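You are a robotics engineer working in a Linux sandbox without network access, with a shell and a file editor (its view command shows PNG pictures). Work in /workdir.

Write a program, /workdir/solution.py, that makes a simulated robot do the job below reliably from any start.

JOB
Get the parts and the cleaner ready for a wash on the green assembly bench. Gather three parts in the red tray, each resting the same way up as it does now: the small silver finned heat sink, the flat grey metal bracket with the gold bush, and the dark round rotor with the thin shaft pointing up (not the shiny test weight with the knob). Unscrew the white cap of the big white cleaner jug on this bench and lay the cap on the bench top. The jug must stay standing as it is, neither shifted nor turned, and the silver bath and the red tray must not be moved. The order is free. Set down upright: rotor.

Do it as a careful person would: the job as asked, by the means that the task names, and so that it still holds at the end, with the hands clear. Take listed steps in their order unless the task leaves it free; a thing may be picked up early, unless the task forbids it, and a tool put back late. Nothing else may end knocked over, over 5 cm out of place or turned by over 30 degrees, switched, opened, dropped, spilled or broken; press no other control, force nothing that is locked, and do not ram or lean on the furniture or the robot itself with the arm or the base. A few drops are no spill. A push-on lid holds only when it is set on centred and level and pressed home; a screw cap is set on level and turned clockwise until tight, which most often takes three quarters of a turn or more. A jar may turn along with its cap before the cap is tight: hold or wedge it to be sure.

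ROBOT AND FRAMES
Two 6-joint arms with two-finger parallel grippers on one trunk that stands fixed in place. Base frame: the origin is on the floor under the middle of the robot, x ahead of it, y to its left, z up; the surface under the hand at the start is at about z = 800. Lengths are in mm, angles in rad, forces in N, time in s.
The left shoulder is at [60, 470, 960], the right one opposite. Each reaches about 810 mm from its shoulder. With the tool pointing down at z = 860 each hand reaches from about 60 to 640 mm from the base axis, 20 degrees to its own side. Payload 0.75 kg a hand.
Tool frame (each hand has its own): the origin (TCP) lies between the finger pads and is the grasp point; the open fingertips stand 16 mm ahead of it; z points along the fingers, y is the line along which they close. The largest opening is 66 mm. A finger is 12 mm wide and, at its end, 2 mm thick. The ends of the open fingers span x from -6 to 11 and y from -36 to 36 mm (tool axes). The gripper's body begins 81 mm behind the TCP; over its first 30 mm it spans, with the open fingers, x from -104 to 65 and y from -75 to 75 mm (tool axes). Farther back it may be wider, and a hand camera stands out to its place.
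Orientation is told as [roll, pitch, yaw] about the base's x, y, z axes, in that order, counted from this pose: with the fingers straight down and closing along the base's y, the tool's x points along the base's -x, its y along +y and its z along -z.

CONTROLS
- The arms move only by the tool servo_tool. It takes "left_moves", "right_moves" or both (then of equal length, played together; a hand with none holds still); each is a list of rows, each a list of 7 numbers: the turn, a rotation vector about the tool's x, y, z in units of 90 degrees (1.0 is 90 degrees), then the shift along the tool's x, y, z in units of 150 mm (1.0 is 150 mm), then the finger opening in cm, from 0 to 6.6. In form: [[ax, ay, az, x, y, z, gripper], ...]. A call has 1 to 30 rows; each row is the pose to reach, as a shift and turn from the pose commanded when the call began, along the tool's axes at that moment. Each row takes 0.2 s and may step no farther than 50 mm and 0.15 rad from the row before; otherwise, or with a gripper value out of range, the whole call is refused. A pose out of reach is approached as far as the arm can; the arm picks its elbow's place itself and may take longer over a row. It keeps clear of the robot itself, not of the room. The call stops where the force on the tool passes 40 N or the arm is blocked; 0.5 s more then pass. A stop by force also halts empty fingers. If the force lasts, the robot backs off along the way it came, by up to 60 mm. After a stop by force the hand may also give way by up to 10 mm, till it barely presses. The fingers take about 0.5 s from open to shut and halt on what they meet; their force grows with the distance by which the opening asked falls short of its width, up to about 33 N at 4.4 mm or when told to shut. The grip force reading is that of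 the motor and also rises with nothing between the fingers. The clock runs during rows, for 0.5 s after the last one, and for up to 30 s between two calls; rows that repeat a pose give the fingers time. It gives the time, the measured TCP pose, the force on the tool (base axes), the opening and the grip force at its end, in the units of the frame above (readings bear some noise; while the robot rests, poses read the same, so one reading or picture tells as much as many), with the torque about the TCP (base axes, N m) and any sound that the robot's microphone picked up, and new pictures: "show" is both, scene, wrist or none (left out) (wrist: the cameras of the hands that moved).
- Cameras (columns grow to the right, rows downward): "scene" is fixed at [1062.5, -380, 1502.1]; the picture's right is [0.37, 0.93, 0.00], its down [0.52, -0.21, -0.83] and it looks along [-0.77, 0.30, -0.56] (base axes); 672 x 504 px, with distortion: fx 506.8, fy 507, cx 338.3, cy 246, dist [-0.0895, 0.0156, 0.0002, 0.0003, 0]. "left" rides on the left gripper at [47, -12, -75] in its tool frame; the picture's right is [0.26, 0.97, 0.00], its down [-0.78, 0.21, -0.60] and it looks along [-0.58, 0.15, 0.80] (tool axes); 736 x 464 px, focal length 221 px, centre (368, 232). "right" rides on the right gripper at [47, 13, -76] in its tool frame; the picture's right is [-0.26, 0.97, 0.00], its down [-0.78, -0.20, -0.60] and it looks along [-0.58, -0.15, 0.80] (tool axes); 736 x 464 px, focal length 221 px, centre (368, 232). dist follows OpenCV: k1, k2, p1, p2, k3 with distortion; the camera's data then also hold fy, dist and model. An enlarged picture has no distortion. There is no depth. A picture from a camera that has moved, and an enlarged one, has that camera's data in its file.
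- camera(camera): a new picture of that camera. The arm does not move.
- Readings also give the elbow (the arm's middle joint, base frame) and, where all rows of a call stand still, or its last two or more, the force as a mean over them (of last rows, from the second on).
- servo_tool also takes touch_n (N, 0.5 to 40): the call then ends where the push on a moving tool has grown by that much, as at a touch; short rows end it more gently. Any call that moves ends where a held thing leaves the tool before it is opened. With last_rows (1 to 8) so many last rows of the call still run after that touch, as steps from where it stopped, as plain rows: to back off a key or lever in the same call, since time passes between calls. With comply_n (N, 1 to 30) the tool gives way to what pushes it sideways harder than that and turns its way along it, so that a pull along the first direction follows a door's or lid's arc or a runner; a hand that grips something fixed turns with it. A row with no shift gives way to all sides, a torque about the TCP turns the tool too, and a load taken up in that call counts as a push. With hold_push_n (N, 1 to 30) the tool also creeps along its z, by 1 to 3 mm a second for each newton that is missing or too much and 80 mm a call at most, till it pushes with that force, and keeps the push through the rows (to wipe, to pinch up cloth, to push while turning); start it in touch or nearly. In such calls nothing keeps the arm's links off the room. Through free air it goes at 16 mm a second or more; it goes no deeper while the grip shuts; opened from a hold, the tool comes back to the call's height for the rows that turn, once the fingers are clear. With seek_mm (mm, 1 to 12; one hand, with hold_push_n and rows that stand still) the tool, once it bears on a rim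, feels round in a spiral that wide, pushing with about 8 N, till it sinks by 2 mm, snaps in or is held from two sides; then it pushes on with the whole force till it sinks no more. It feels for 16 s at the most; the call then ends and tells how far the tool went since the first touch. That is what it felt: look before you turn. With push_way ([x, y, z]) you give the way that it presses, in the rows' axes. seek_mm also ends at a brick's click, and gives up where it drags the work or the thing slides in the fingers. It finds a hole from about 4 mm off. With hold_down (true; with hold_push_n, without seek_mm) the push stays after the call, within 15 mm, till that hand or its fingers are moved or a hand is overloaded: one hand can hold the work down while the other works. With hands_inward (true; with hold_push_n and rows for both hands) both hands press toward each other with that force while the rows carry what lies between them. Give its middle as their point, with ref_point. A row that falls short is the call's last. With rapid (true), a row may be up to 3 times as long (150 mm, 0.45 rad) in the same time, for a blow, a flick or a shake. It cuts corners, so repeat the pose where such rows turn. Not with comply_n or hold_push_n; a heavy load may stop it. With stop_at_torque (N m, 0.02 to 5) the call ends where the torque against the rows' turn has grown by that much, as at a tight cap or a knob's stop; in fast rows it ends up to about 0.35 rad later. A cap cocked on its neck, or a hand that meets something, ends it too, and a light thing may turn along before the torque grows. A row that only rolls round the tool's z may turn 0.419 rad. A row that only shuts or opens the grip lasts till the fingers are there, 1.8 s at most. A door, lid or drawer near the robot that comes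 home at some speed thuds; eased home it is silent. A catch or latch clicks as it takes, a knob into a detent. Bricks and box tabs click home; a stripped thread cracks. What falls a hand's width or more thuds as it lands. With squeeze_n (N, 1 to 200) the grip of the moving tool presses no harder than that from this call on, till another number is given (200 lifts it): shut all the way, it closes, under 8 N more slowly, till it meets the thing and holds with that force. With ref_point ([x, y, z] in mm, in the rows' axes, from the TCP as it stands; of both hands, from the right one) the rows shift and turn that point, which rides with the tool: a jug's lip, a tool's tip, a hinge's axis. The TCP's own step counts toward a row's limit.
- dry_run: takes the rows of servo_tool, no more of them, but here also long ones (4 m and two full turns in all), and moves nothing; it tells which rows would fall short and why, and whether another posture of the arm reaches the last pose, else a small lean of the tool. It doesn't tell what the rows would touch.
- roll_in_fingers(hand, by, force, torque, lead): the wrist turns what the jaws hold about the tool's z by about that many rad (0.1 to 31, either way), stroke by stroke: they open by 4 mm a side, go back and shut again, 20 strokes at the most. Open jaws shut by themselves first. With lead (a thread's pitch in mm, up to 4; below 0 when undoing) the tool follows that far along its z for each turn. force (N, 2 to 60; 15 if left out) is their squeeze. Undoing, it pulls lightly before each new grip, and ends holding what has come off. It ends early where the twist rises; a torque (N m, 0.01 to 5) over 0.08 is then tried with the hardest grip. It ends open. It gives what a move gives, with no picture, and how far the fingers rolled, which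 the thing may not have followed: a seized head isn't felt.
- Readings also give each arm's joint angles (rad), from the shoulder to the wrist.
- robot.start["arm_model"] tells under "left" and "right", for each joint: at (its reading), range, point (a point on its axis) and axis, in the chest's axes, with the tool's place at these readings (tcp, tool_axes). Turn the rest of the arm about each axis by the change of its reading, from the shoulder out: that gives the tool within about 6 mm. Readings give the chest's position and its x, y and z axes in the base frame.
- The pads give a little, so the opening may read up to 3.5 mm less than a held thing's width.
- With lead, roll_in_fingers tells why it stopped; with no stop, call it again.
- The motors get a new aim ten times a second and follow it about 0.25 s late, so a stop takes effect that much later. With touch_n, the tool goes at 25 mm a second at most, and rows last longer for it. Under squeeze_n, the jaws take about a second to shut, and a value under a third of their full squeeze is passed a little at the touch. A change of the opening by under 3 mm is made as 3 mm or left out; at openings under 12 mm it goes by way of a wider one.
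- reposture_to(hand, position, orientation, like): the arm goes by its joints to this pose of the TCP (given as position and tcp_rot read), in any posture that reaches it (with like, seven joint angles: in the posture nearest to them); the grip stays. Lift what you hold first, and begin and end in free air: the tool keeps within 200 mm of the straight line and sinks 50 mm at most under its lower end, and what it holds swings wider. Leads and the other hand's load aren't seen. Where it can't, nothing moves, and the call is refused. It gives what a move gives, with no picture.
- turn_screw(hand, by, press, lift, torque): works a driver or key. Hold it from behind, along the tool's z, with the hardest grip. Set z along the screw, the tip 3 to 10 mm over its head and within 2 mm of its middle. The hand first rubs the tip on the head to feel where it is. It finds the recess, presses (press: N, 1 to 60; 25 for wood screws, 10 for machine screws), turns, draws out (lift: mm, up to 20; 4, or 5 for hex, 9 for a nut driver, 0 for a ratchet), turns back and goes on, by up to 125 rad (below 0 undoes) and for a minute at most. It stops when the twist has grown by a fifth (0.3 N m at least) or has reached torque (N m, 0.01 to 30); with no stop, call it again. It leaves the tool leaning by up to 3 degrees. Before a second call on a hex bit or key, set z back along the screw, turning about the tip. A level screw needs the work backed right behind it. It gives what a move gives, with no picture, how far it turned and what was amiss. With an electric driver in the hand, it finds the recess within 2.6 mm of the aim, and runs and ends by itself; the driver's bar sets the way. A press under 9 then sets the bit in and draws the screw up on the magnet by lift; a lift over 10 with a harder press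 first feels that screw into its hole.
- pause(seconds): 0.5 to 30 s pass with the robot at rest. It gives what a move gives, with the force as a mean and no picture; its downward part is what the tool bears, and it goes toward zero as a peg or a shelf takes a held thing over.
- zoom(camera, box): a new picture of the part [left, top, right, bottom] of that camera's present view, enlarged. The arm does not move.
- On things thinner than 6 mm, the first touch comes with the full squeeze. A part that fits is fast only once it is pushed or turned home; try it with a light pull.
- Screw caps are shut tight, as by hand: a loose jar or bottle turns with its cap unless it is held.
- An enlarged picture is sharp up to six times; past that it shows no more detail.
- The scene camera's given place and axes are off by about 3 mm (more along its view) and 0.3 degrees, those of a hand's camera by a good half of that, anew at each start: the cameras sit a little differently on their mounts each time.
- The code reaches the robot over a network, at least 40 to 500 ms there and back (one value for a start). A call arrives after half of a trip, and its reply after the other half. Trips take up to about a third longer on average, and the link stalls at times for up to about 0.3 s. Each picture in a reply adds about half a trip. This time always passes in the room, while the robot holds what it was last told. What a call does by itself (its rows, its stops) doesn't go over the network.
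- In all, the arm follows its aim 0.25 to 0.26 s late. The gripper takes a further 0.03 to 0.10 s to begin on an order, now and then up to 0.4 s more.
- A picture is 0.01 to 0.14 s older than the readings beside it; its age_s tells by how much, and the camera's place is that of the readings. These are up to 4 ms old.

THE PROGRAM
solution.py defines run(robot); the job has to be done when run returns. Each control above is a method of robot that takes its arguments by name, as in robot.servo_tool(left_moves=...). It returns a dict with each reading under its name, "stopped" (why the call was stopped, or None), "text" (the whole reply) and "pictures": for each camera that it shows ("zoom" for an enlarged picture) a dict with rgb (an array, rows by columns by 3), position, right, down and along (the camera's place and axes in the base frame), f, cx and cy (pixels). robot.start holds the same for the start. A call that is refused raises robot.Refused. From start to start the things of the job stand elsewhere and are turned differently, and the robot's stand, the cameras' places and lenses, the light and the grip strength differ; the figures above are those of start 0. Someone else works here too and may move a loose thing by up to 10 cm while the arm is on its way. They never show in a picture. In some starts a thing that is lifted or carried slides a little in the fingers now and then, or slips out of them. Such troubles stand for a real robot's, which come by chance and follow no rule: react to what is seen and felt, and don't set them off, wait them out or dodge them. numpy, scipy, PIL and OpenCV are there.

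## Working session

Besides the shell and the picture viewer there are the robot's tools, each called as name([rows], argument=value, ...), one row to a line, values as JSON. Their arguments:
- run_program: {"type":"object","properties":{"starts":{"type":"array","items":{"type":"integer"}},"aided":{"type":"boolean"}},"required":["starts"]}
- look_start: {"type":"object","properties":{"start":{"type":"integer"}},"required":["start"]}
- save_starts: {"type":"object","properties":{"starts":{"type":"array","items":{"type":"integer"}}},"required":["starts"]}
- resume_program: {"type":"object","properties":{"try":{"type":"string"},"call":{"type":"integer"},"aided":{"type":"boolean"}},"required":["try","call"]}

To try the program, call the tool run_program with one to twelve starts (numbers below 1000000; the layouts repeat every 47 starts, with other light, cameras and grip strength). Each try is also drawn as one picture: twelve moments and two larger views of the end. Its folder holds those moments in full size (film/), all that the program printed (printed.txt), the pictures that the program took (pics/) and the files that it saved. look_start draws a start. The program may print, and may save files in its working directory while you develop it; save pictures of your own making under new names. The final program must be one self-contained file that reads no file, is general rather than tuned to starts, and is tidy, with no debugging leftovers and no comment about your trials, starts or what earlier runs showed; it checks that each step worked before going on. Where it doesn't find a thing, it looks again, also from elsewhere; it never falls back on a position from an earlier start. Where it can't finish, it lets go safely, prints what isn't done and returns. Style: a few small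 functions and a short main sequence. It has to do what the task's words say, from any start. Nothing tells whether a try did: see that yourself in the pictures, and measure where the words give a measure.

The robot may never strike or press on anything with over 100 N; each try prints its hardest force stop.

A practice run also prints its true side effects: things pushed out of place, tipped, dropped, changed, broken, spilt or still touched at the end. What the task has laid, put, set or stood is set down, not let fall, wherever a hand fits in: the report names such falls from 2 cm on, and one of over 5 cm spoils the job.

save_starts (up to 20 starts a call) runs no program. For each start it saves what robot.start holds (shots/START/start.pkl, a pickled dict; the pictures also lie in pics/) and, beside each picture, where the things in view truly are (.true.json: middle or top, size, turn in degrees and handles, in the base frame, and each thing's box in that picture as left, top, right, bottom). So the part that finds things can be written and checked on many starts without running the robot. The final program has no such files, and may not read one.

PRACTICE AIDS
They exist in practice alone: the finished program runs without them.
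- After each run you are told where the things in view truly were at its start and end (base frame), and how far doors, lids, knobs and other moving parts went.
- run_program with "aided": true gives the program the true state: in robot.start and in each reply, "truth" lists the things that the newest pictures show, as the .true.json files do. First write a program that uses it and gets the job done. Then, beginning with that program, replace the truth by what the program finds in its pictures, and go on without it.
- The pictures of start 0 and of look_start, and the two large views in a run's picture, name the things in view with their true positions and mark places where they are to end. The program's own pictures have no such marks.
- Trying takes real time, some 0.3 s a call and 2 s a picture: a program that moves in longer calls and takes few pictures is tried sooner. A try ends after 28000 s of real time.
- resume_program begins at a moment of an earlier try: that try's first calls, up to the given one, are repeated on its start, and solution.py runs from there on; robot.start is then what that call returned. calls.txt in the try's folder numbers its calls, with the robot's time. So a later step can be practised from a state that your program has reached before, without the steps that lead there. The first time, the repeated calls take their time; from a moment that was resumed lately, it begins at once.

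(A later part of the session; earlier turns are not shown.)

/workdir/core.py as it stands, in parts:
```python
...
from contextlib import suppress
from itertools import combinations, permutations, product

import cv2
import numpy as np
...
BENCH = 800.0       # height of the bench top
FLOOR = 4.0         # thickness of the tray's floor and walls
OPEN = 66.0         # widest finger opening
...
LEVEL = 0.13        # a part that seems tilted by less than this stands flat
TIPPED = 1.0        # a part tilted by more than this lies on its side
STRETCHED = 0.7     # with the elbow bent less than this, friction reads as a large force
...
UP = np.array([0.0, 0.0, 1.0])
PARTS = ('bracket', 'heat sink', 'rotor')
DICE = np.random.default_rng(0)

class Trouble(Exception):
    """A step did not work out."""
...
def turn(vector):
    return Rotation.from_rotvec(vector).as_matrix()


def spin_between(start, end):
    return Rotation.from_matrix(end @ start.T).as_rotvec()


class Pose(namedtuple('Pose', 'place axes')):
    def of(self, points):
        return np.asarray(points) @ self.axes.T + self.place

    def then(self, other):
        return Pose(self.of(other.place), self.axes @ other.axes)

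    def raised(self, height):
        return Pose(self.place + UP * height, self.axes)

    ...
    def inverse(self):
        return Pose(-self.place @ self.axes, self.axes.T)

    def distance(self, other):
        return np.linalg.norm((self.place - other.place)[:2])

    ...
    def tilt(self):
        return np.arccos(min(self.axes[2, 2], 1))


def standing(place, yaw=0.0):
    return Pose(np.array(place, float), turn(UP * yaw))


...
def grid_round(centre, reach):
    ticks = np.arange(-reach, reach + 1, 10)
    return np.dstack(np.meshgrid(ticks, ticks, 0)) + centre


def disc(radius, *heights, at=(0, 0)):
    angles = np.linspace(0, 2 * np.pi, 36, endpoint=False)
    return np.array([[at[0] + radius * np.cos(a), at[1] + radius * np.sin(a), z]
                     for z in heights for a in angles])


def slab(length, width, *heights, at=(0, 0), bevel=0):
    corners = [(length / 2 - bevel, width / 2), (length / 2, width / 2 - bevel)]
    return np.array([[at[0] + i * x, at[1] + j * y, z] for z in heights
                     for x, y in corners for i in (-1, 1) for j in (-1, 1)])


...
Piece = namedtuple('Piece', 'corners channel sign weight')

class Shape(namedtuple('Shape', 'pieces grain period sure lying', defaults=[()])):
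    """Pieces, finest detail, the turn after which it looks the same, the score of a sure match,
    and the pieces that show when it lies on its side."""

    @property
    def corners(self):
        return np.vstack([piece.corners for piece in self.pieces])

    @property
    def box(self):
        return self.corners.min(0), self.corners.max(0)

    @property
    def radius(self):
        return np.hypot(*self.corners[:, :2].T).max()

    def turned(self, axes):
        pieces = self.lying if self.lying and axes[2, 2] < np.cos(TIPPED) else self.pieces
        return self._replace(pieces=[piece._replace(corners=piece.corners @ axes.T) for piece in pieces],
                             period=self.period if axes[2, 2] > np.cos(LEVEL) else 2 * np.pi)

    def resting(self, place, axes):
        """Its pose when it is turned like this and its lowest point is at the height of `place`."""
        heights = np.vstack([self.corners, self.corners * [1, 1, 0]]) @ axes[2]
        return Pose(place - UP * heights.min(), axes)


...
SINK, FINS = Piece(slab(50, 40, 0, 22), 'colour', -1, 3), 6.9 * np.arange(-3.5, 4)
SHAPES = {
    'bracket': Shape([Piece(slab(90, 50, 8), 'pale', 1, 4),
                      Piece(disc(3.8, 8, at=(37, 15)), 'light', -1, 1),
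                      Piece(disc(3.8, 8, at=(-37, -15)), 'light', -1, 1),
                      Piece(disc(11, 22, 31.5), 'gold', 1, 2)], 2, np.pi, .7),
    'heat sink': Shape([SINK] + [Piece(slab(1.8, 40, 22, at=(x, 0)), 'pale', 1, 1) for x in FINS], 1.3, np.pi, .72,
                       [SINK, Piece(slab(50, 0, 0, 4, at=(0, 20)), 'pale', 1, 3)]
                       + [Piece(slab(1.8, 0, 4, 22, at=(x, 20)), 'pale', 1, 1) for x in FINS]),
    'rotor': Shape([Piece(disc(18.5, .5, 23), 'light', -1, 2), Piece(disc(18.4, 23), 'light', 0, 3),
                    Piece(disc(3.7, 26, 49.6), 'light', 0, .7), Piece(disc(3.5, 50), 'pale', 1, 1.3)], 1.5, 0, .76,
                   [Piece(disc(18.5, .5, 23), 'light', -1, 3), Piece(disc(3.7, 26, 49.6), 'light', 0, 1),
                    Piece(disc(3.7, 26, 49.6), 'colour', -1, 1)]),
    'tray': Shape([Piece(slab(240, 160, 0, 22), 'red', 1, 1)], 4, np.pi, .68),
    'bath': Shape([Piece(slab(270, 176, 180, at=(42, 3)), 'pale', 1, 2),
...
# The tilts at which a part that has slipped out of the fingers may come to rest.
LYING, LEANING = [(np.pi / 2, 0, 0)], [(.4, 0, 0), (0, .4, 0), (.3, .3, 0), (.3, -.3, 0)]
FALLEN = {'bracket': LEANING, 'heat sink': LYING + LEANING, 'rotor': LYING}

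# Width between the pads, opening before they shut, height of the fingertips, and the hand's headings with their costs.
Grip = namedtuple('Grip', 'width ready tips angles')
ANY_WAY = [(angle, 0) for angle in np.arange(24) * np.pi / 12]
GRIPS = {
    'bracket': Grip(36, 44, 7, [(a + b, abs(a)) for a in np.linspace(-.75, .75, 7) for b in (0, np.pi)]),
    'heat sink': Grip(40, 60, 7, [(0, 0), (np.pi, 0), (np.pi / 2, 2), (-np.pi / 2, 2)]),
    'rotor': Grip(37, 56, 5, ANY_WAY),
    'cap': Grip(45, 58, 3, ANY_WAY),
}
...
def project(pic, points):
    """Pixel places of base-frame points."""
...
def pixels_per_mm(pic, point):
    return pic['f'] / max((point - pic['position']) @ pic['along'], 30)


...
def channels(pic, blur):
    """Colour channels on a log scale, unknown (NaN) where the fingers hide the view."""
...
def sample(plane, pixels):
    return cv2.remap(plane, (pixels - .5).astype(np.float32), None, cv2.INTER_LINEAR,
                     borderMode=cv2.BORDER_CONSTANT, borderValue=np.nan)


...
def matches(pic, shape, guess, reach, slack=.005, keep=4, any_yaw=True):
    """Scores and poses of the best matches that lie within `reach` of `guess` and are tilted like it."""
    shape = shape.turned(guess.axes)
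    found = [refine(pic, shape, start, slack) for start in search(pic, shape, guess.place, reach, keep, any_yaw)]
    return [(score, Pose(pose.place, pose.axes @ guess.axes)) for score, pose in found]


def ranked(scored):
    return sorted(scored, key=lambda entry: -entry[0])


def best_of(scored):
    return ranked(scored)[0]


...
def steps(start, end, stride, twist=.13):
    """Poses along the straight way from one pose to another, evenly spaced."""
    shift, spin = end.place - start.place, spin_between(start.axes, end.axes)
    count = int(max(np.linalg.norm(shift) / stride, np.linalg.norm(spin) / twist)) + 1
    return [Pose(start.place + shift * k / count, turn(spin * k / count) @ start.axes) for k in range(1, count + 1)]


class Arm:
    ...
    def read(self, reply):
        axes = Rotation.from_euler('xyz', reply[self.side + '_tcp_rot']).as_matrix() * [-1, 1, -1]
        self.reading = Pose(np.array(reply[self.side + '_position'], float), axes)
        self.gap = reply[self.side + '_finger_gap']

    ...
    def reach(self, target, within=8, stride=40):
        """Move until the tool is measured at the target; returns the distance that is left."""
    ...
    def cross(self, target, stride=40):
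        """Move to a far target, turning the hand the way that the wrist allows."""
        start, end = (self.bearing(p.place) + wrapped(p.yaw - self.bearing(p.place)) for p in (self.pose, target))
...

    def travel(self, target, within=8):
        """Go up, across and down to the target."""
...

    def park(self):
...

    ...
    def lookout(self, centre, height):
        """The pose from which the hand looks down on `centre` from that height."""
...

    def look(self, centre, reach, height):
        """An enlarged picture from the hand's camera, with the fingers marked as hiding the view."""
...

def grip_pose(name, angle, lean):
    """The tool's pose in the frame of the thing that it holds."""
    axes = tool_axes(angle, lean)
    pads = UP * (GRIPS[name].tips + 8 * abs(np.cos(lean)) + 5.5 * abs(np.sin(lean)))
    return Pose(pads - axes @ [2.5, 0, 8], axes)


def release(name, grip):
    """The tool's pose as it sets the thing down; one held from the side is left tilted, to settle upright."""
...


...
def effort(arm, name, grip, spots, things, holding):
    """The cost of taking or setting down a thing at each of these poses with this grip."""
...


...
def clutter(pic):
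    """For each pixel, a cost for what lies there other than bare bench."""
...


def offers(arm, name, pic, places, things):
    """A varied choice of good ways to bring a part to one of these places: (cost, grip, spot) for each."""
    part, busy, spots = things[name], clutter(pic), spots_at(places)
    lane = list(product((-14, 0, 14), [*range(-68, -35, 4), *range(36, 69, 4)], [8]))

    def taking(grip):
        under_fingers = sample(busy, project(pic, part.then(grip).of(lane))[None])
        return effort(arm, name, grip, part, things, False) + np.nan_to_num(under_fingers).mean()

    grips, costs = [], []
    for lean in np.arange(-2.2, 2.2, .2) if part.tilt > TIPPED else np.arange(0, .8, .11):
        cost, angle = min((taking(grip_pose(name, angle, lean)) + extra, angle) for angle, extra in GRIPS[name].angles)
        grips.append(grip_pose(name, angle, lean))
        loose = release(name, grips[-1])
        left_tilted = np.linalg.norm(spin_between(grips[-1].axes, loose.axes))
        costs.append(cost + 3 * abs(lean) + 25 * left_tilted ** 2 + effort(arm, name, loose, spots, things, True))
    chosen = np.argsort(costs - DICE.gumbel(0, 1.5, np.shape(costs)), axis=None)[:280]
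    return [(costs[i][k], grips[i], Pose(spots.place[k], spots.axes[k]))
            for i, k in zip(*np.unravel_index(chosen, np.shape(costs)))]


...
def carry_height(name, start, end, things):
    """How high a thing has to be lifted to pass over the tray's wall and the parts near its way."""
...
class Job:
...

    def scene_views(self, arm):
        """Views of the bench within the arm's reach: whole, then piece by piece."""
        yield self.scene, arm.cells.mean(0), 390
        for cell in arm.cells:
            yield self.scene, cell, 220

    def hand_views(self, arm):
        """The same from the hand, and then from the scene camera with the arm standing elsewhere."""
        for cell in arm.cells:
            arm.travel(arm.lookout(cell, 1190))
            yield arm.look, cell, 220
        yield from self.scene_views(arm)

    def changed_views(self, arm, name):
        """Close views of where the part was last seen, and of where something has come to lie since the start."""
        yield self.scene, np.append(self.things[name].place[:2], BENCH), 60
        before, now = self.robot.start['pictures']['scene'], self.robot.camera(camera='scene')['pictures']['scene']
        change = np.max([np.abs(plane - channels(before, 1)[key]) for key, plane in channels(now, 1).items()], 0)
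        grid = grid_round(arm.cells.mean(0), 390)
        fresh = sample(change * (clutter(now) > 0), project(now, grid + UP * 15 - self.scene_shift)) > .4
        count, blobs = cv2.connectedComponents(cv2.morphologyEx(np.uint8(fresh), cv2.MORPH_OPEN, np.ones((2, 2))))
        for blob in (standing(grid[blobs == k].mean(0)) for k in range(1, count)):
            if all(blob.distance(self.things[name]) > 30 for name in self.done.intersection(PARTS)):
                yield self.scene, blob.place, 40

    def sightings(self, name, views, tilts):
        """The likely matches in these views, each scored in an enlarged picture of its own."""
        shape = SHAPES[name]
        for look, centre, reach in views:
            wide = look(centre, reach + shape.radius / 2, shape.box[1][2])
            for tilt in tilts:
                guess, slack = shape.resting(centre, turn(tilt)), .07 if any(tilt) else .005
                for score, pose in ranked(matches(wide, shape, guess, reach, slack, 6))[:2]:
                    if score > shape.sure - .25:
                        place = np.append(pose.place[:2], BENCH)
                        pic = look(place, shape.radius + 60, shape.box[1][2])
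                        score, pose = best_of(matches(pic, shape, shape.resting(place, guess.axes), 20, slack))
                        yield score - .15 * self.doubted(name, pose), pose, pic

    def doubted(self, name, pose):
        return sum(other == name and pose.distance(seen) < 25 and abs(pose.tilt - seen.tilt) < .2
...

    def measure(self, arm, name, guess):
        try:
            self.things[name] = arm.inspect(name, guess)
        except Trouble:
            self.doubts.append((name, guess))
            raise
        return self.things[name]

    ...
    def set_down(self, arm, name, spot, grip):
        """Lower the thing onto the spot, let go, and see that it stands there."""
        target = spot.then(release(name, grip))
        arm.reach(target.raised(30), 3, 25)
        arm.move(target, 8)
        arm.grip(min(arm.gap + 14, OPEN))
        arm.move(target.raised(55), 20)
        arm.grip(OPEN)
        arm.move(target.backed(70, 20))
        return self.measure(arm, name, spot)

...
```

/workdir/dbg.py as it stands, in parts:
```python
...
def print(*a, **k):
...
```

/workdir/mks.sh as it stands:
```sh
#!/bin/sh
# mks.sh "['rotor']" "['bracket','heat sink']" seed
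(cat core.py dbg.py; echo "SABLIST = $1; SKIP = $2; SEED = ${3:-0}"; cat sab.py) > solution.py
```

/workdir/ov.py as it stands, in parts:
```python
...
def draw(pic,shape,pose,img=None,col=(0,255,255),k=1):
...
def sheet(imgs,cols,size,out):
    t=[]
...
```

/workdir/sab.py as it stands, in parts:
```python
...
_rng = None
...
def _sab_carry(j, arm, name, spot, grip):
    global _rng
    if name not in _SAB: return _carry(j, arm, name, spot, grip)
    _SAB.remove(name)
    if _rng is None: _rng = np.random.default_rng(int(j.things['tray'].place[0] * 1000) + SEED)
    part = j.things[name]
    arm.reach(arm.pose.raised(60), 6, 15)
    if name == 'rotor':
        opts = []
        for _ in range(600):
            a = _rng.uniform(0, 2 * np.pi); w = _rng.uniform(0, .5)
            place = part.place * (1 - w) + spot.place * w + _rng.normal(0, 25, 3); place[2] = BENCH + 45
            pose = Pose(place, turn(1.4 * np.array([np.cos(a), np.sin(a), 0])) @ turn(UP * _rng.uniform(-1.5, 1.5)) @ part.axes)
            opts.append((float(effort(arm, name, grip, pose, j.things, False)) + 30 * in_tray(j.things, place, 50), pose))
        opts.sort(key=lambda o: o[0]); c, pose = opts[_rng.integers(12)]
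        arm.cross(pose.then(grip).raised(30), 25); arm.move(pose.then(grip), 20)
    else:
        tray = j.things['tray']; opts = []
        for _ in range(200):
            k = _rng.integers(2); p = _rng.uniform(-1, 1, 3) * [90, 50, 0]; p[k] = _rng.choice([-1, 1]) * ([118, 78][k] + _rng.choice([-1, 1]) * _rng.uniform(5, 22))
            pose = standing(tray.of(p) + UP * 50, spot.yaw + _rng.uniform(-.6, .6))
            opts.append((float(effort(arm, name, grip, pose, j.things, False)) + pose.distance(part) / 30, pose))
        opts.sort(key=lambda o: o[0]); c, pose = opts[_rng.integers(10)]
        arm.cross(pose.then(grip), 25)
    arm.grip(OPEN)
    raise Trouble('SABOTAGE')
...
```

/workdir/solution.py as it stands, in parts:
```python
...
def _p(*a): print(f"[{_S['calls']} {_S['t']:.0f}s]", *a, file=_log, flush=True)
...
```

```bash
cd /workdir; cat > t31.py <<'E'
import glob,json,cv2,numpy as np,core as C,ov,sys
from core import *
def load(f):
    j=json.load(open(f)); p={k:(np.array(v) if isinstance(v,list) else v) for k,v in j.items()}
    p['rgb']=cv2.imread(f[:-5]+'.png')[...,::-1].copy(); return p
S=SHAPES['heat sink']; imgs=[]
TILTS=[(0,0,0),(np.pi/2,0,0),(0,np.pi/2,0),(np.pi,0,0)]+LEANING
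def go(p,c,tag):
    line=tag; res=[]
    for t in TILTS:
        m=ranked(matches(p,S,S.resting(np.array([*c,800.]),turn(t)),35,.07,6)); res.append(m[0])
        line+=f' | {m[0][0]:.2f}'
    top=best_of(res)
    im=ov.draw(p,S.turned(top[1].axes)._replace(),Pose(top[1].place,np.eye(3))); x,y=project(p,top[1].of([0,0,11])).astype(int); r=int(55*pixels_per_mm(p,np.array([*c,818.])))
    imgs.append(p['rgb'][max(y-r,0):y+r,max(x-r,0):x+r]); imgs.append(im[max(y-r,0):y+r,max(x-r,0):x+r])
    print(line, top[1].of([0,0,11]).round())
CASES=[('027_start4',55,110,[512,-147]),('027_start8',290,450,[278,-249]),('029_start23',140,170,[367,-250]),
 ('028_start4',50,200,[532,-167]),('028_start8',100,250,[284,-235]),('028_start12',100,250,[396,-152]),('028_start11',160,200,[443,-108])]
if __name__=='__main__':
  for run,a,b,c in CASES:
    best=None
    for f in sorted(glob.glob(f'runs/{run}/pics/*_zoom.json')):
        n=int(f.split('/')[-1][:3])
        if not a<=n<=b: continue
        p=load(f); px=project(p,[*c,818]); d=np.linalg.norm(px-np.array(p['rgb'].shape[1::-1])/2)
        if p['position'][2]>1300 and p['f']>1800 and d<200 and (best is None or d<best[0]): best=(d,p)
    if best: go(best[1],c,run)
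  ov.sheet(imgs,4,320,'v/a.png')
E
python3 t31.py
```

```text
027_start4 | 0.51 | 0.77 | 0.38 | 0.51 | 0.63 | 0.50 | 0.66 | 0.45 [ 515. -148.  818.]
027_start8 | 0.43 | 0.71 | 0.36 | 0.40 | 0.62 | 0.36 | 0.36 | 0.48 [ 270. -253.  818.]
029_start23 | 0.47 | 0.75 | 0.38 | 0.36 | 0.51 | 0.37 | 0.32 | 0.32 [ 362. -250.  825.]
028_start4 | 0.27 | 0.33 | 0.28 | 0.49 | 0.31 | 0.23 | 0.26 | 0.26 [ 535. -167.  808.]
028_start8 | 0.33 | 0.49 | 0.33 | 0.44 | 0.35 | 0.34 | 0.30 | 0.32 [ 326. -207.  824.]
028_start11 | 0.41 | 0.43 | 0.36 | 0.38 | 0.43 | 0.61 | 0.57 | 0.62 [ 459. -118.  827.]
```

View /workdir/v/a.png

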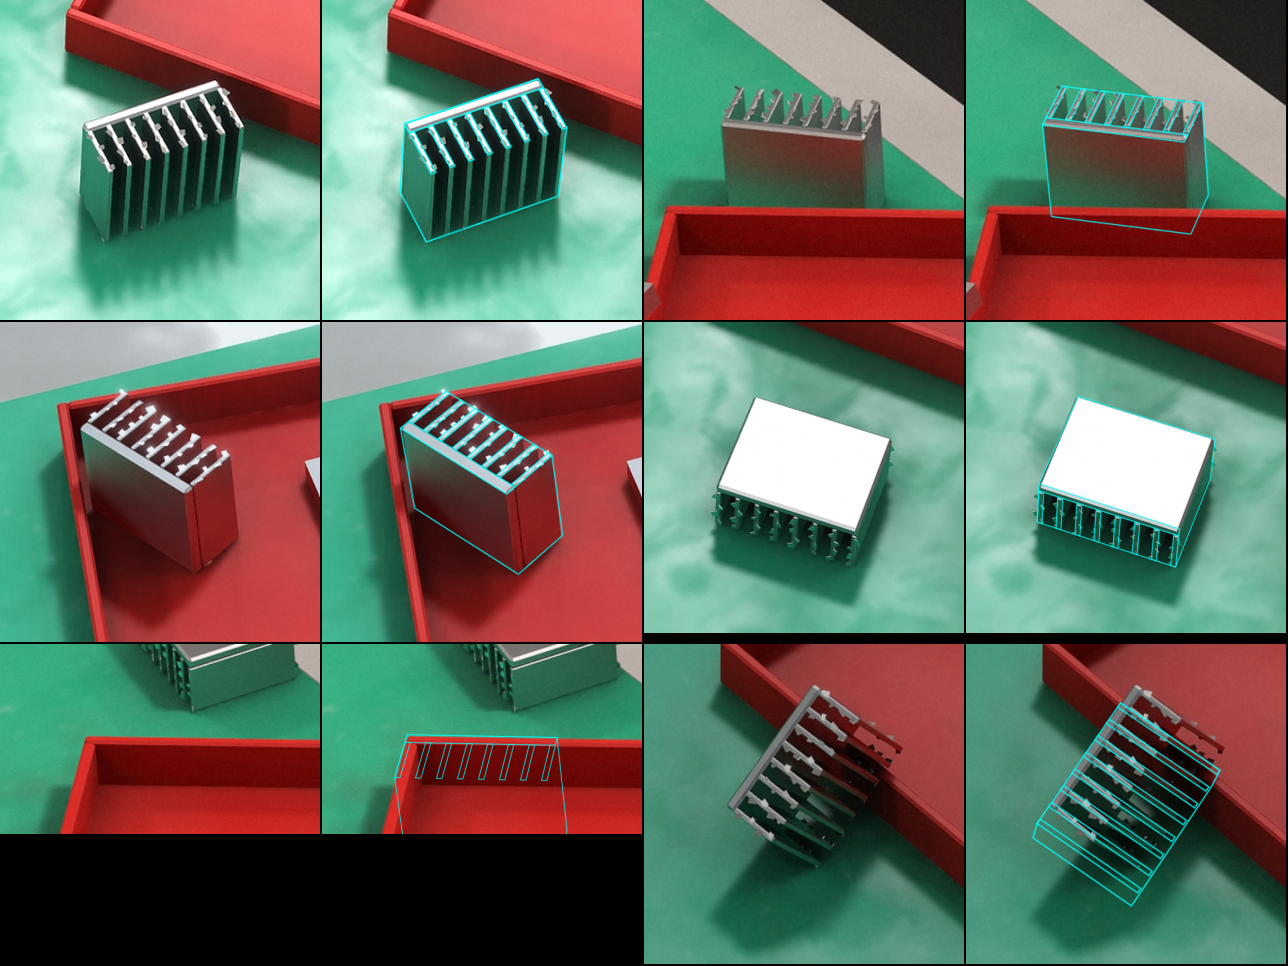

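```bash
cd /workdir; cp core.py core_v4.py; python3 - <<'E'
s=open('core.py').read()
def rep(a,b):
    global s
    assert s.count(a)==1,(a,s.count(a)); s=s.replace(a,b)
rep("TIPPED = 1.0        # a part tilted by more than this lies on its side","TIPPED = 1.1        # a part tilted by more than this lies on its side; by twice as much, upside down")
rep("""class Shape(namedtuple('Shape', 'pieces grain period sure lying', defaults=[()])):""","""class Shape(namedtuple('Shape', 'pieces grain period sure tipped', defaults=[()])):""")
rep("and the pieces that show when it lies on its side.","and the pieces that show when it lies on its side and upside down.")
rep("""        pieces = self.lying if self.lying and axes[2, 2] < np.cos(TIPPED) else self.pieces
        return self._replace(pieces=[piece._replace(corners=piece.corners @ axes.T) for piece in pieces],
                             period=self.period if axes[2, 2] > np.cos(LEVEL) else 2 * np.pi)
""","""        tilt = Pose(None, axes).tilt
        pieces = [self.pieces, *self.tipped][min(int(tilt / TIPPED), len(self.tipped))]
        return self._replace(pieces=[piece._replace(corners=piece.corners @ axes.T) for piece in pieces],
                             period=self.period if tilt < LEVEL else 2 * np.pi)
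""")
rep("return np.arccos(min(self.axes[2, 2], 1))","return np.arccos(np.clip(self.axes[2, 2], -1, 1))")
rep("""                       [SINK, Piece(slab(50, 0, 0, 4, at=(0, 20)), 'pale', 1, 3)]
                       + [Piece(slab(1.8, 0, 4, 22, at=(x, 20)), 'pale', 1, 1) for x in FINS]),
""","""                       [[SINK, Piece(slab(50, 0, 0, 4, at=(0, 20)), 'pale', 1, 3)]
                        + [Piece(slab(1.8, 0, 4, 22, at=(x, 20)), 'pale', 1, 1) for x in FINS],
                        [SINK, Piece(slab(50, 40, 0), 'pale', 0, 6)]]),
""")
rep("""                   [Piece(disc(18.5, .5, 23), 'light', -1, 3), Piece(disc(3.7, 26, 49.6), 'light', 0, 1),
                    Piece(disc(3.7, 26, 49.6), 'colour', -1, 1)]),
""","""                   [[Piece(disc(18.5, .5, 23), 'light', -1, 3), Piece(disc(3.7, 26, 49.6), 'light', 0, 1),
                     Piece(disc(3.7, 26, 49.6), 'colour', -1, 1)]]),
""")
open('core.py','w').write(s)
E
cat > t32.py <<'E'
from t31 import *
import t31
t31.TILTS[:]=[(0,0,0),(np.pi/2,0,0),(np.pi,0,0)]+[Rotation.from_euler('xy',[np.pi/2+a,b]).as_rotvec() for a,b in [(0,.4),(0,-.4),(.4,0),(-.4,0)]]+LEANING
for run,a,b,c in CASES[:4]+[('028_start8',100,400,[270,-255]),('028_start12',100,450,[396,-152]),CASES[-1]]:
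    best=None
    for f in sorted(glob.glob(f'runs/{run}/pics/*_zoom.json')):
        n=int(f.split('/')[-1][:3])
        if not a<=n<=b: continue
        p=load(f); px=project(p,[*c,818]); d=np.linalg.norm(px-np.array(p['rgb'].shape[1::-1])/2)
        if p['position'][2]>1300 and p['f']>1500 and d<260 and (best is None or d<best[0]): best=(d,p)
    if best: go(best[1],c,run)
ov.sheet(imgs,4,320,'v/a.png')
E
python3 t32.py
```

```text
027_start4 | 0.51 | 0.77 | 0.56 | 0.49 | 0.59 | 0.73 | 0.68 | 0.63 | 0.50 | 0.66 | 0.45 [ 515. -148.  818.]
027_start8 | 0.43 | 0.71 | 0.52 | 0.36 | 0.34 | 0.55 | 0.54 | 0.62 | 0.36 | 0.36 | 0.48 [ 270. -253.  818.]
029_start23 | 0.47 | 0.75 | 0.63 | 0.44 | 0.40 | 0.60 | 0.59 | 0.51 | 0.37 | 0.32 | 0.32 [ 362. -250.  825.]
028_start4 | 0.27 | 0.33 | 0.80 | 0.40 | 0.26 | 0.26 | 0.35 | 0.31 | 0.23 | 0.26 | 0.26 [ 531. -161.  798.]
028_start8 | 0.33 | 0.33 | 0.75 | 0.37 | 0.32 | 0.42 | 0.45 | 0.32 | 0.27 | 0.27 | 0.31 [ 249. -289.  813.]
028_start12 | 0.29 | 0.34 | 0.52 | 0.32 | 0.31 | 0.32 | 0.30 | 0.30 | 0.28 | 0.30 | 0.34 [ 383. -117.  808.]
028_start11 | 0.41 | 0.43 | 0.66 | 0.61 | 0.78 | 0.50 | 0.41 | 0.43 | 0.61 | 0.57 | 0.62 [ 450. -110.  826.]
```

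View /workdir/v/a.png

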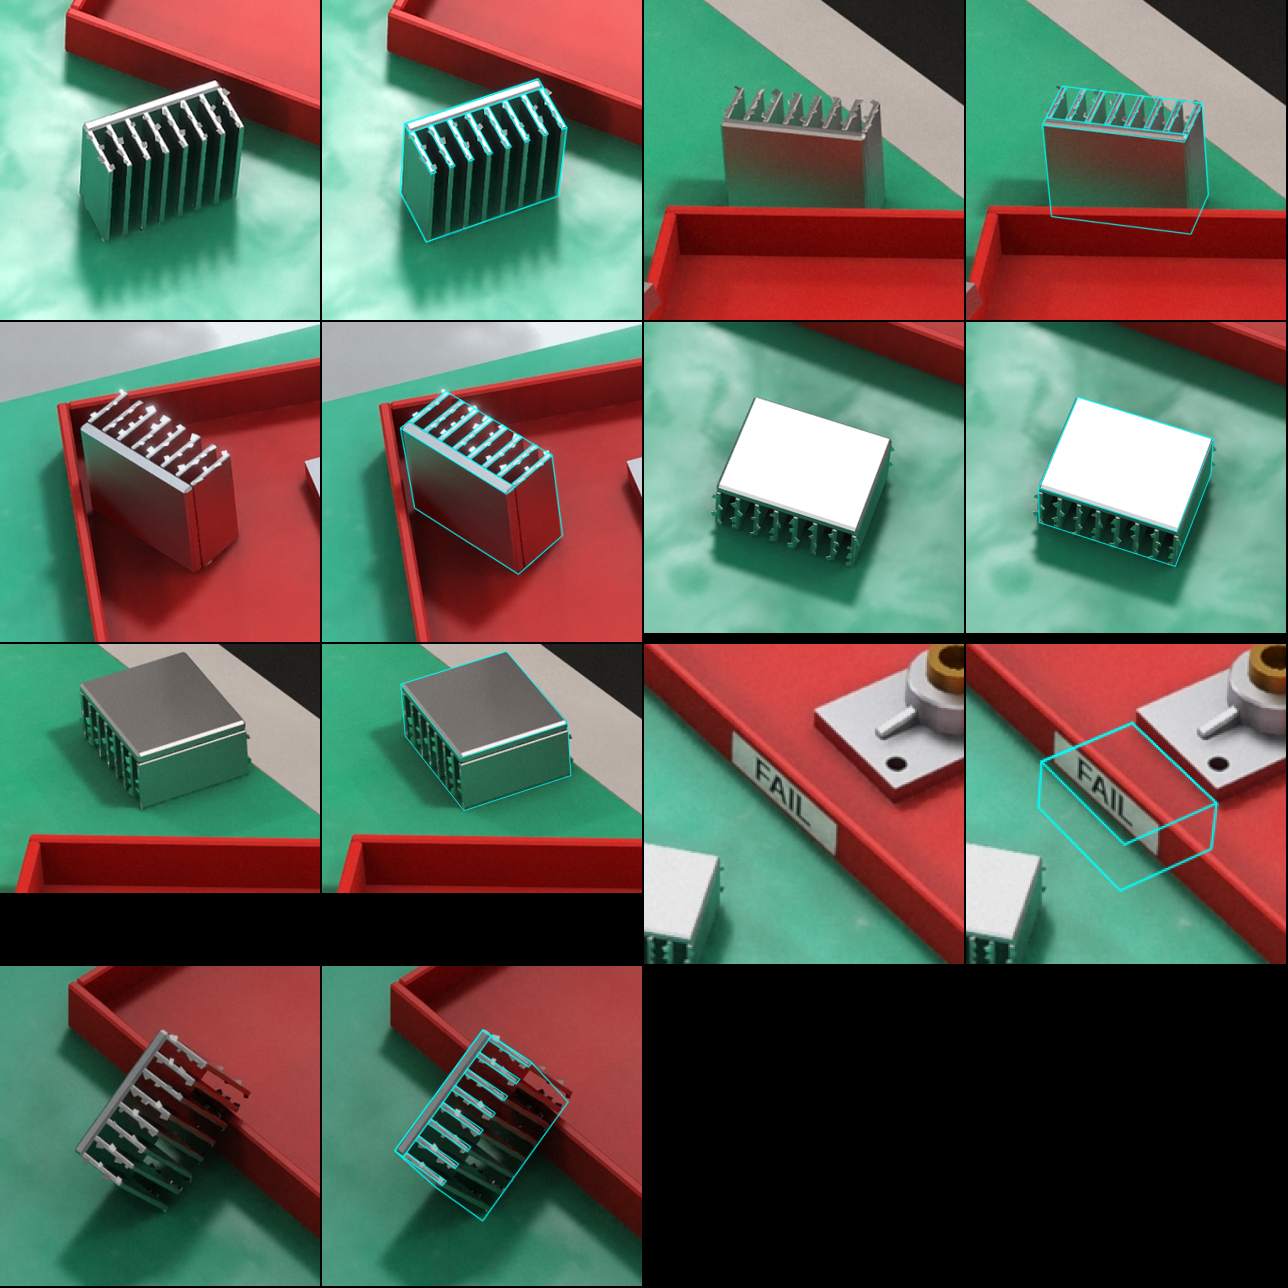

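```bash
cd /workdir; python3 - <<'E'
s=open('core.py').read()
def rep(a,b):
    global s
    assert s.count(a)==1,(a,s.count(a)); s=s.replace(a,b)
rep("from itertools import combinations,","from itertools import chain, combinations,")
rep("""LYING, LEANING = [(np.pi / 2, 0, 0)], [(.4, 0, 0), (0, .4, 0), (.3, .3, 0), (.3, -.3, 0)]
FALLEN = {'bracket': LEANING, 'heat sink': LYING + LEANING, 'rotor': LYING}

# Width between the pads, opening before they shut, height of the fingertips, and the hand's headings with their costs.
Grip = namedtuple('Grip', 'width ready tips angles')
""","""UPRIGHT, LYING, OVERTURNED = [(0, 0)], [(np.pi / 2, 0)], [(np.pi, 0)]
LEANING, PERCHED = [(.4, 0), (0, .4), (.3, .3), (.3, -.3)], [(np.pi / 2, .4), (np.pi / 2, -.4)]
FALLEN = {'bracket': LEANING, 'heat sink': LYING + OVERTURNED + LEANING + PERCHED, 'rotor': LYING}

# Width between the pads, opening before they shut, height of the fingertips, the hand's headings
# with their costs, and by how much the fingers may stop short when the thing has tipped over.
Grip = namedtuple('Grip', 'width ready tips angles short', defaults=[(0,)])
""")
rep("(-np.pi / 2, 2)]),","(-np.pi / 2, 2)], (0, 7, 14)),")
rep("""def grip_pose(name, angle, lean):""","""def grip_pose(name, angle, lean, short):""")
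rep("return Pose(pads - axes @ [2.5, 0, 8], axes)","return Pose(pads - axes @ [2.5, 0, 8 + short], axes)")
a=s.index("    def taking(grip):"); b=s.index("    chosen = np.argsort(costs")
s=s[:a]+'''    def taking(angle, extra, lean, short):
        grip = grip_pose(name, angle, lean, short)
        under_fingers = np.nan_to_num(sample(busy, project(pic, part.then(grip).of(lane))[None])).mean()
        left_tilted = np.linalg.norm(spin_between(grip.axes, release(name, grip).axes))
        return (effort(arm, name, grip, part, things, False) + under_fingers
                + extra + 3 * abs(lean) + short / 4 + 15 * min(left_tilted, np.pi / 2) ** 2), grip

    ways = product(np.arange(0, .8, .11), [0])
    if part.tilt > TIPPED:
        ways = product(np.arange(-2.8, 2.9, .2), GRIPS[name].short)
    takes = ranked(ranked(taking(*angle, *way) for angle in GRIPS[name].angles)[-1] for way in ways)[-8:]
    costs = [cost + effort(arm, name, release(name, grip), spots, things, True) for cost, grip in takes]
'''+s[b:]
rep("return [(costs[i][k], grips[i], Pose","return [(costs[i][k], takes[i][1], Pose")
a=s.index("    def scene_views(self, arm):"); b=s.index("    def measure(self, arm, name, guess):")
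s=s[:a]+'''    def scene_views(self, arm):
        """Views of the bench within the arm's reach: whole, then piece by piece."""
        yield self.scene, arm.cells.mean(0), 390, UPRIGHT
        for cell in arm.cells:
            yield self.scene, cell, 220, UPRIGHT

    def hand_views(self, arm):
        """The same from the hand, and then from the scene camera with the arm standing elsewhere."""
        for cell in arm.cells:
            arm.travel(arm.lookout(cell, 1190))
            yield arm.look, cell, 220, UPRIGHT
        yield from self.scene_views(arm)

    def fallen_views(self, arm, name):
        """For a part that the hand has been at: close views of its last place, and of whatever has come to lie anew."""
        if not self.tries[name]:
            return
        yield self.scene, np.append(self.things[name].place[:2], BENCH), 60, FALLEN[name]
        before, now = self.robot.start['pictures']['scene'], self.robot.camera(camera='scene')['pictures']['scene']
        change = np.max([np.abs(plane - channels(before, 1)[key]) for key, plane in channels(now, 1).items()], 0)
        grid = grid_round(arm.cells.mean(0), 390)
        fresh = sample(change * (clutter(now) > 0), project(now, grid + UP * 15 - self.scene_shift)) > .4
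        count, blobs = cv2.connectedComponents(cv2.morphologyEx(np.uint8(fresh), cv2.MORPH_OPEN, np.ones((2, 2))))
        for blob in (standing(grid[blobs == k].mean(0)) for k in range(1, count)):
            if all(blob.distance(self.things[other]) > 30 for other in self.done.intersection(PARTS)):
                yield self.scene, blob.place, 40, FALLEN[name]

    def sightings(self, name, look, centre, reach, tilts):
        """The likely matches in a view, each scored in an enlarged picture of its own."""
        shape = SHAPES[name]
        wide = look(centre, reach + shape.radius / 2, shape.box[1][2])
        likely, slack = [], .005 if tilts is UPRIGHT else .07
        for axes in Rotation.from_euler('xy', tilts).as_matrix():
            likely += [(*match, axes) for match in matches(wide, shape, shape.resting(centre, axes), reach, slack, 6)]
        for score, pose, axes in ranked(likely)[:1 + len(tilts)]:
            if score > shape.sure - .25:
                place = np.append(pose.place[:2], BENCH)
                pic = look(place, shape.radius + 60, shape.box[1][2])
                score, pose = best_of(matches(pic, shape, shape.resting(place, axes), 20, slack))
                yield score - .15 * self.doubted(name, pose), pose, pic

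    def doubted(self, name, pose):
        return sum(other == name and pose.distance(seen) < 25 and abs(pose.tilt - seen.tilt) < .2
                   for other, seen in self.doubts)

    def sees(self, name, views):
        """Go through the views till the thing is seen for sure; failing that, a fair match will do."""
        shape, found = SHAPES[name], []
        for view in views:
            found = ranked([*found, *self.sightings(name, *view)])
            if found and found[0][0] > shape.sure:
                break
        if not found or found[0][0] < shape.sure - .17:
            return False
        _, pose, self.pictures[name] = found[0]
        self.things[name] = pose if pose.tilt > LEVEL else standing([*pose.place[:2], BENCH], pose.yaw)
        return True

    def find(self, arm, *names):
        """Those of the things that the scene camera shows; if it shows none, the hand looks for them."""
        arm.park()
        found = [name for name in names if self.sees(name, chain(self.scene_views(arm), self.fallen_views(arm, name)))]
        found = found or [name for name in names if self.sees(name, self.hand_views(arm))]
        if not found:
            raise Trouble(f'not found: {", ".join(names)}')
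        return found

'''+s[b:]
open('core.py','w').write(s)
E
grep -n "grip_pose" core.py dbg.py sab.py
```

```text
core.py:544:def grip_pose(name, angle, lean, short):
core.py:635:        grip = grip_pose(name, angle, lean, short)
```

```bash
cd /workdir; python3 - <<'E'
s=open('core.py').read()
def rep(a,b):
    global s
    assert s.count(a)==1,(a,s.count(a)); s=s.replace(a,b)
rep("15 * min(left_tilted, np.pi / 2) ** 2), grip","15 * left_tilted), grip")
rep("""    takes = ranked(ranked(taking(*angle, *way) for angle in GRIPS[name].angles)[-1] for way in ways)[-8:]
""","""    takes = [min((taking(*angle, *way) for angle in GRIPS[name].angles), key=FIRST) for way in ways]
    takes = sorted(takes, key=FIRST)[:8]
""")
rep("""def ranked(scored):
    return sorted(scored, key=lambda entry: -entry[0])


def best_of(scored):
    return ranked(scored)[0]
""","""def ranked(scored):
    return sorted(scored, key=FIRST, reverse=True)


def best_of(scored):
    return max(scored, key=FIRST)
""")
rep("permutations, product\n","permutations, product\nfrom operator import itemgetter\n")
rep("DICE = np","FIRST = itemgetter(0)\nDICE = np")
open('core.py','w').write(s)

s=open('sab.py').read()
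a=s.index("    part = j.things[name]"); b=s.index("    arm.grip(OPEN)")
s=s[:a]+'''    part, tray = j.things[name], j.things['tray']
    height = carry_height(name, arm.pose, spot, j.things)
    taken = part.then(grip)
    arm.reach(arm.pose.raised(taken.place[2] + height - arm.pose.place[2]), 6, 15)
    end = spot.then(release(name, grip)).raised(height - FLOOR)
    path = steps(arm.pose, end, 2, 1)
    d = np.array([(np.abs(tray.inverse.of(p.then(grip.inverse).place)[:2]) - [118, 78]).max() for p in path])
    want = _rng.choice([-1, 1]) * _rng.uniform(3, 22) if name != 'rotor' else _rng.uniform(-22, 22)
    _p('SAB', name, want)
    arm.cross(path[np.argmin(abs(d - want))], 25)
'''+s[b:]
open('sab2.py','w').write(s)
E
sed 's/sab.py/sab2.py/' mks.sh > mks2.sh; chmod +x mks2.sh; ./mks2.sh "['rotor','heat sink']" "[]" 5; python3 -c "import ast;ast.parse(open('solution.py').read())"
```

```text
(no output)
```

run_program(starts=[23,4,8,12], aided=true)

```text
start 23: the program ran to its end; ended at 766 s after 511 calls; force stops 14, the hardest at 40 N; side effects: rough sink tipped; picture: runs/030_start23/film.png
truly, at the start (base frame, mm): heat sink middle [321.0, -406.0, 811.0], turned -170.0 degrees; tray middle [406.0, -163.0, 811.0], turned 84.0 degrees; bracket middle [463.0, -417.0, 811.0], turned -48.0 degrees; magnet rotor middle [539.0, -285.0, 825.0], turned 23.0 degrees; cleaner jug middle [399.0, 241.0, 997.0], turned 0.0 degrees; assembly bench top top [654.0, 350.0, 800.0], turned -90.0 degrees; cleaner jug cap middle [354.0, 241.0, 1108.0], turned 0.0 degrees; ultrasonic bath middle [395.0, 245.0, 890.0], turned 0.0 degrees; bracket bush middle [463.0, -417.0, 823.0], slid to 0.0 (shut 0.0, open 8.0)
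truly, at the end (base frame, mm): heat sink middle [352.0, -191.0, 821.0], turned 80.0 degrees; tray middle [406.0, -163.0, 811.0], turned 84.0 degrees; bracket middle [407.0, -173.0, 815.0], turned 1.0 degrees; magnet rotor middle [406.0, -88.0, 829.0], turned -150.0 degrees; cleaner jug middle [399.0, 241.0, 997.0], turned 0.0 degrees; assembly bench top top [654.0, 350.0, 800.0], turned -90.0 degrees; cleaner jug cap middle [354.0, 241.0, 1108.0], turned 0.0 degrees; ultrasonic bath middle [395.0, 245.0, 890.0], turned 0.0 degrees
truly, parts that move: bracket bush slides from 0 (shut) to 8 (open) mm: 0 at the start, 0 to 0 on the way, 0 at the end; connector pin row slides from 0 (shut) to 6 (open) mm: 0 at the start, 0 to 0 on the way, 0 at the end; control unit screw slides from 0 (shut) to 6 (open) mm: 6 at the start, 0 to 6 on the way, 6 at the end; ioniser power switch turns from 0 (shut) to 90 (open) degrees: 0 at the start, 0 to 0 on the way, 0 at the end; control unit lid turns from 0 (shut) to 110 (open) degrees: -0 at the start, -0 to -0 on the way, -0 at the end; ultrasonic bath timer knob turns from 0 (shut) to 270 (open) degrees: 0 at the start, 0 to 0 on the way, 0 at the end; ultrasonic bath power button slides from 0 (shut) to 2 (open) mm: -0 at the start, -0 to -0 on the way, -0 at the end; ioniser rotor turns from 0 (shut) to 360 (open) degrees: -0 at the start, -0 to -0 on the way, -0 at the end
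gather: SABOTAGE
gather: stopped in row 6 (right hand): the held thing left the tool; the commanded pose is now the measured one
gather: stopped in row 6 (right hand): the force on the tool passed its limit at 40 N (the readings are from after the stop); the commanded pose is now the measured one
gather: stopped in row 12 (right hand): the held thing left the tool; the commanded pose is now the measured one
gather: not found: heat sink
gather: not found: heat sink
gather: not found: heat sink
gather: not found: heat sink
Not done: the heat sink is not known to be in its place.

start 4: the program ran to its end; ended at 333 s after 208 calls; force stops 0; side effects: none; picture: runs/030_start4/film.png
truly, at the start (base frame, mm): heat sink middle [550.0, -185.0, 811.0], turned 124.0 degrees; tray middle [475.0, 13.0, 811.0], turned -68.0 degrees; bracket middle [571.0, -334.0, 811.0], turned -89.0 degrees; magnet rotor middle [692.0, -319.0, 825.0], turned -166.0 degrees; cleaner jug middle [499.0, 305.0, 997.0], turned 0.0 degrees; assembly bench top top [754.0, 500.0, 800.0], turned -90.0 degrees; cleaner jug cap middle [454.0, 305.0, 1108.0], turned 0.0 degrees; ultrasonic bath middle [495.0, 309.0, 890.0], turned 0.0 degrees
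truly, at the end (base frame, mm): heat sink middle [471.0, -38.0, 815.0], turned 121.0 degrees; tray middle [475.0, 13.0, 811.0], turned -68.0 degrees; bracket middle [452.0, 70.0, 815.0], turned -134.0 degrees; magnet rotor middle [551.0, -39.0, 829.0], turned 95.0 degrees; cleaner jug middle [499.0, 305.0, 997.0], turned 0.0 degrees; assembly bench top top [754.0, 500.0, 800.0], turned -90.0 degrees; cleaner jug cap middle [454.0, 305.0, 1108.0], turned 0.0 degrees; ultrasonic bath middle [495.0, 309.0, 890.0], turned 0.0 degrees
truly, parts that move: bracket bush slides from 0 (shut) to 8 (open) mm: 0 at the start, 0 to 0 on the way, 0 at the end; ultrasonic bath timer knob turns from 0 (shut) to 270 (open) degrees: 0 at the start, 0 to 0 on the way, 0 at the end; ultrasonic bath power button slides from 0 (shut) to 2 (open) mm: -0 at the start, -0 to -0 on the way, -0 at the end; control unit lid turns from 0 (shut) to 110 (open) degrees: -0 at the start, -0 to -0 on the way, -0 at the end; connector pin row slides from 0 (shut) to 6 (open) mm: 0 at the start, 0 to 0 on the way, 0 at the end; ioniser power switch turns from 0 (shut) to 90 (open) degrees: 0 at the start, 0 to 0 on the way, 0 at the end; control unit screw slides from 0 (shut) to 6 (open) mm: 6 at the start, 6 to 6 on the way, 6 at the end; ioniser rotor turns from 0 (shut) to 360 (open) degrees: -0 at the start, -0 to -0 on the way, -0 at the end
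gather: SABOTAGE
gather: SABOTAGE

start 8: the program ran to its end; ended at 819 s after 539 calls; force stops 0; side effects: rough sink tipped; picture: runs/030_start8/film.png
truly, at the start (base frame, mm): heat sink middle [357.0, -506.0, 811.0], turned 121.0 degrees; tray middle [349.0, -113.0, 811.0], turned -132.0 degrees; bracket middle [557.0, -457.0, 811.0], turned 75.0 degrees; magnet rotor middle [572.0, -302.0, 825.0], turned 29.0 degrees; cleaner jug middle [349.0, 154.0, 997.0], turned 0.0 degrees; cleaner jug cap middle [304.0, 154.0, 1108.0], turned 0.0 degrees; bracket bush middle [557.0, -457.0, 823.0], slid to 0.0 (shut 0.0, open 8.0); ultrasonic bath middle [345.0, 158.0, 890.0], turned 0.0 degrees; cover middle [549.0, 523.0, 805.0], turned -89.0 degrees; loaded housing middle [545.0, 381.0, 811.0], turned -90.0 degrees; circuit board middle [545.0, 381.0, 810.0], turned -90.0 degrees
truly, at the end (base frame, mm): heat sink middle [554.0, -238.0, 820.0], turned -12.0 degrees; tray middle [350.0, -113.0, 811.0], turned -132.0 degrees; bracket middle [342.0, -124.0, 815.0], turned 120.0 degrees; magnet rotor middle [293.0, -151.0, 829.0], turned 136.0 degrees; cleaner jug middle [349.0, 154.0, 997.0], turned 0.0 degrees; cleaner jug cap middle [304.0, 154.0, 1108.0], turned 0.0 degrees; ultrasonic bath middle [345.0, 158.0, 890.0], turned 0.0 degrees; cover middle [549.0, 523.0, 805.0], turned -89.0 degrees; loaded housing middle [545.0, 381.0, 811.0], turned -90.0 degrees; circuit board middle [545.0, 381.0, 810.0], turned -90.0 degrees
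truly, parts that move: bracket bush slides from 0 (shut) to 8 (open) mm: 0 at the start, 0 to 0 on the way, 0 at the end; control unit screw slides from 0 (shut) to 6 (open) mm: 6 at the start, 0 to 6 on the way, 6 at the end; ultrasonic bath power button slides from 0 (shut) to 2 (open) mm: -0 at the start, -0 to -0 on the way, -0 at the end; control unit lid turns from 0 (shut) to 110 (open) degrees: -0 at the start, -0 to -0 on the way, -0 at the end; connector pin row slides from 0 (shut) to 6 (open) mm: 0 at the start, 0 to 0 on the way, 0 at the end; ultrasonic bath timer knob turns from 0 (shut) to 270 (open) degrees: 0 at the start, 0 to 0 on the way, 0 at the end; ioniser power switch turns from 0 (shut) to 90 (open) degrees: 0 at the start, 0 to 0 on the way, 0 at the end; ioniser rotor turns from 0 (shut) to 360 (open) degrees: -0 at the start, -0 to -0 on the way, -0 at the end
gather: SABOTAGE
gather: the hand has no room at the heat sink
gather: SABOTAGE
gather: the hand does not see the heat sink where it was expected
gather: the hand has no room at the heat sink
gather: not found: heat sink
gather: the hand does not see the heat sink where it was expected
gather: not found: heat sink
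Not done: the heat sink is not known to be in its place.

start 12: the program ran to its end; ended at 535 s after 420 calls; force stops 0; side effects: rough sink tipped; picture: runs/030_start12/film.png
truly, at the start (base frame, mm): heat sink middle [394.0, -398.0, 811.0], turned 132.0 degrees; tray middle [406.0, -50.0, 811.0], turned -27.0 degrees; bracket middle [571.0, -380.0, 811.0], turned 83.0 degrees; magnet rotor middle [595.0, -151.0, 825.0], turned -128.0 degrees; cleaner jug middle [399.0, 216.0, 997.0], turned 0.0 degrees; assembly bench top top [654.0, 300.0, 800.0], turned -90.0 degrees; cleaner jug cap middle [354.0, 216.0, 1108.0], turned 0.0 degrees; ultrasonic bath middle [395.0, 220.0, 890.0], turned 0.0 degrees; bracket bush middle [571.0, -380.0, 823.0], slid to 0.0 (shut 0.0, open 8.0)
truly, at the end (base frame, mm): heat sink middle [360.0, -196.0, 811.0], turned -3.0 degrees; tray middle [405.0, -49.0, 811.0], turned -26.0 degrees; bracket middle [571.0, -380.0, 811.0], turned 83.0 degrees; magnet rotor middle [591.0, -220.0, 825.0], turned -41.0 degrees; cleaner jug middle [399.0, 216.0, 997.0], turned 0.0 degrees; assembly bench top top [654.0, 300.0, 800.0], turned -90.0 degrees; cleaner jug cap middle [354.0, 216.0, 1108.0], turned 0.0 degrees; ultrasonic bath middle [395.0, 220.0, 890.0], turned 0.0 degrees
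truly, parts that move: bracket bush slides from 0 (shut) to 8 (open) mm: 0 at the start, 0 to 0 on the way, 0 at the end; ultrasonic bath timer knob turns from 0 (shut) to 270 (open) degrees: 0 at the start, 0 to 0 on the way, 0 at the end; control unit lid turns from 0 (shut) to 110 (open) degrees: -0 at the start, -0 to -0 on the way, -0 at the end; connector pin row slides from 0 (shut) to 6 (open) mm: 0 at the start, 0 to 0 on the way, 0 at the end; control unit screw slides from 0 (shut) to 6 (open) mm: 6 at the start, 0 to 6 on the way, 6 at the end; control unit lid turns from 0 (shut) to 110 (open) degrees: -0 at the start, -0 to -0 on the way, -0 at the end; control unit lid turns from 0 (shut) to 110 (open) degrees: -0 at the start, -0 to -0 on the way, -0 at the end; screwdriver charger power switch turns from 0 (shut) to 90 (open) degrees: 0 at the start, 0 to 0 on the way, 0 at the end
gather: SABOTAGE
gather: SABOTAGE
gather: the fingers do not get round the heat sink
gather: the fingers do not get round the heat sink
gather: the fingers do not get round the heat sink
gather: the fingers do not get round the heat sink
gather: the fingers do not get round the heat sink
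gather: the fingers do not get round the heat sink
Not done: the bracket is not known to be in its place.
Not done: the heat sink is not known to be in its place.
Not done: the rotor is not known to be in its place.
```

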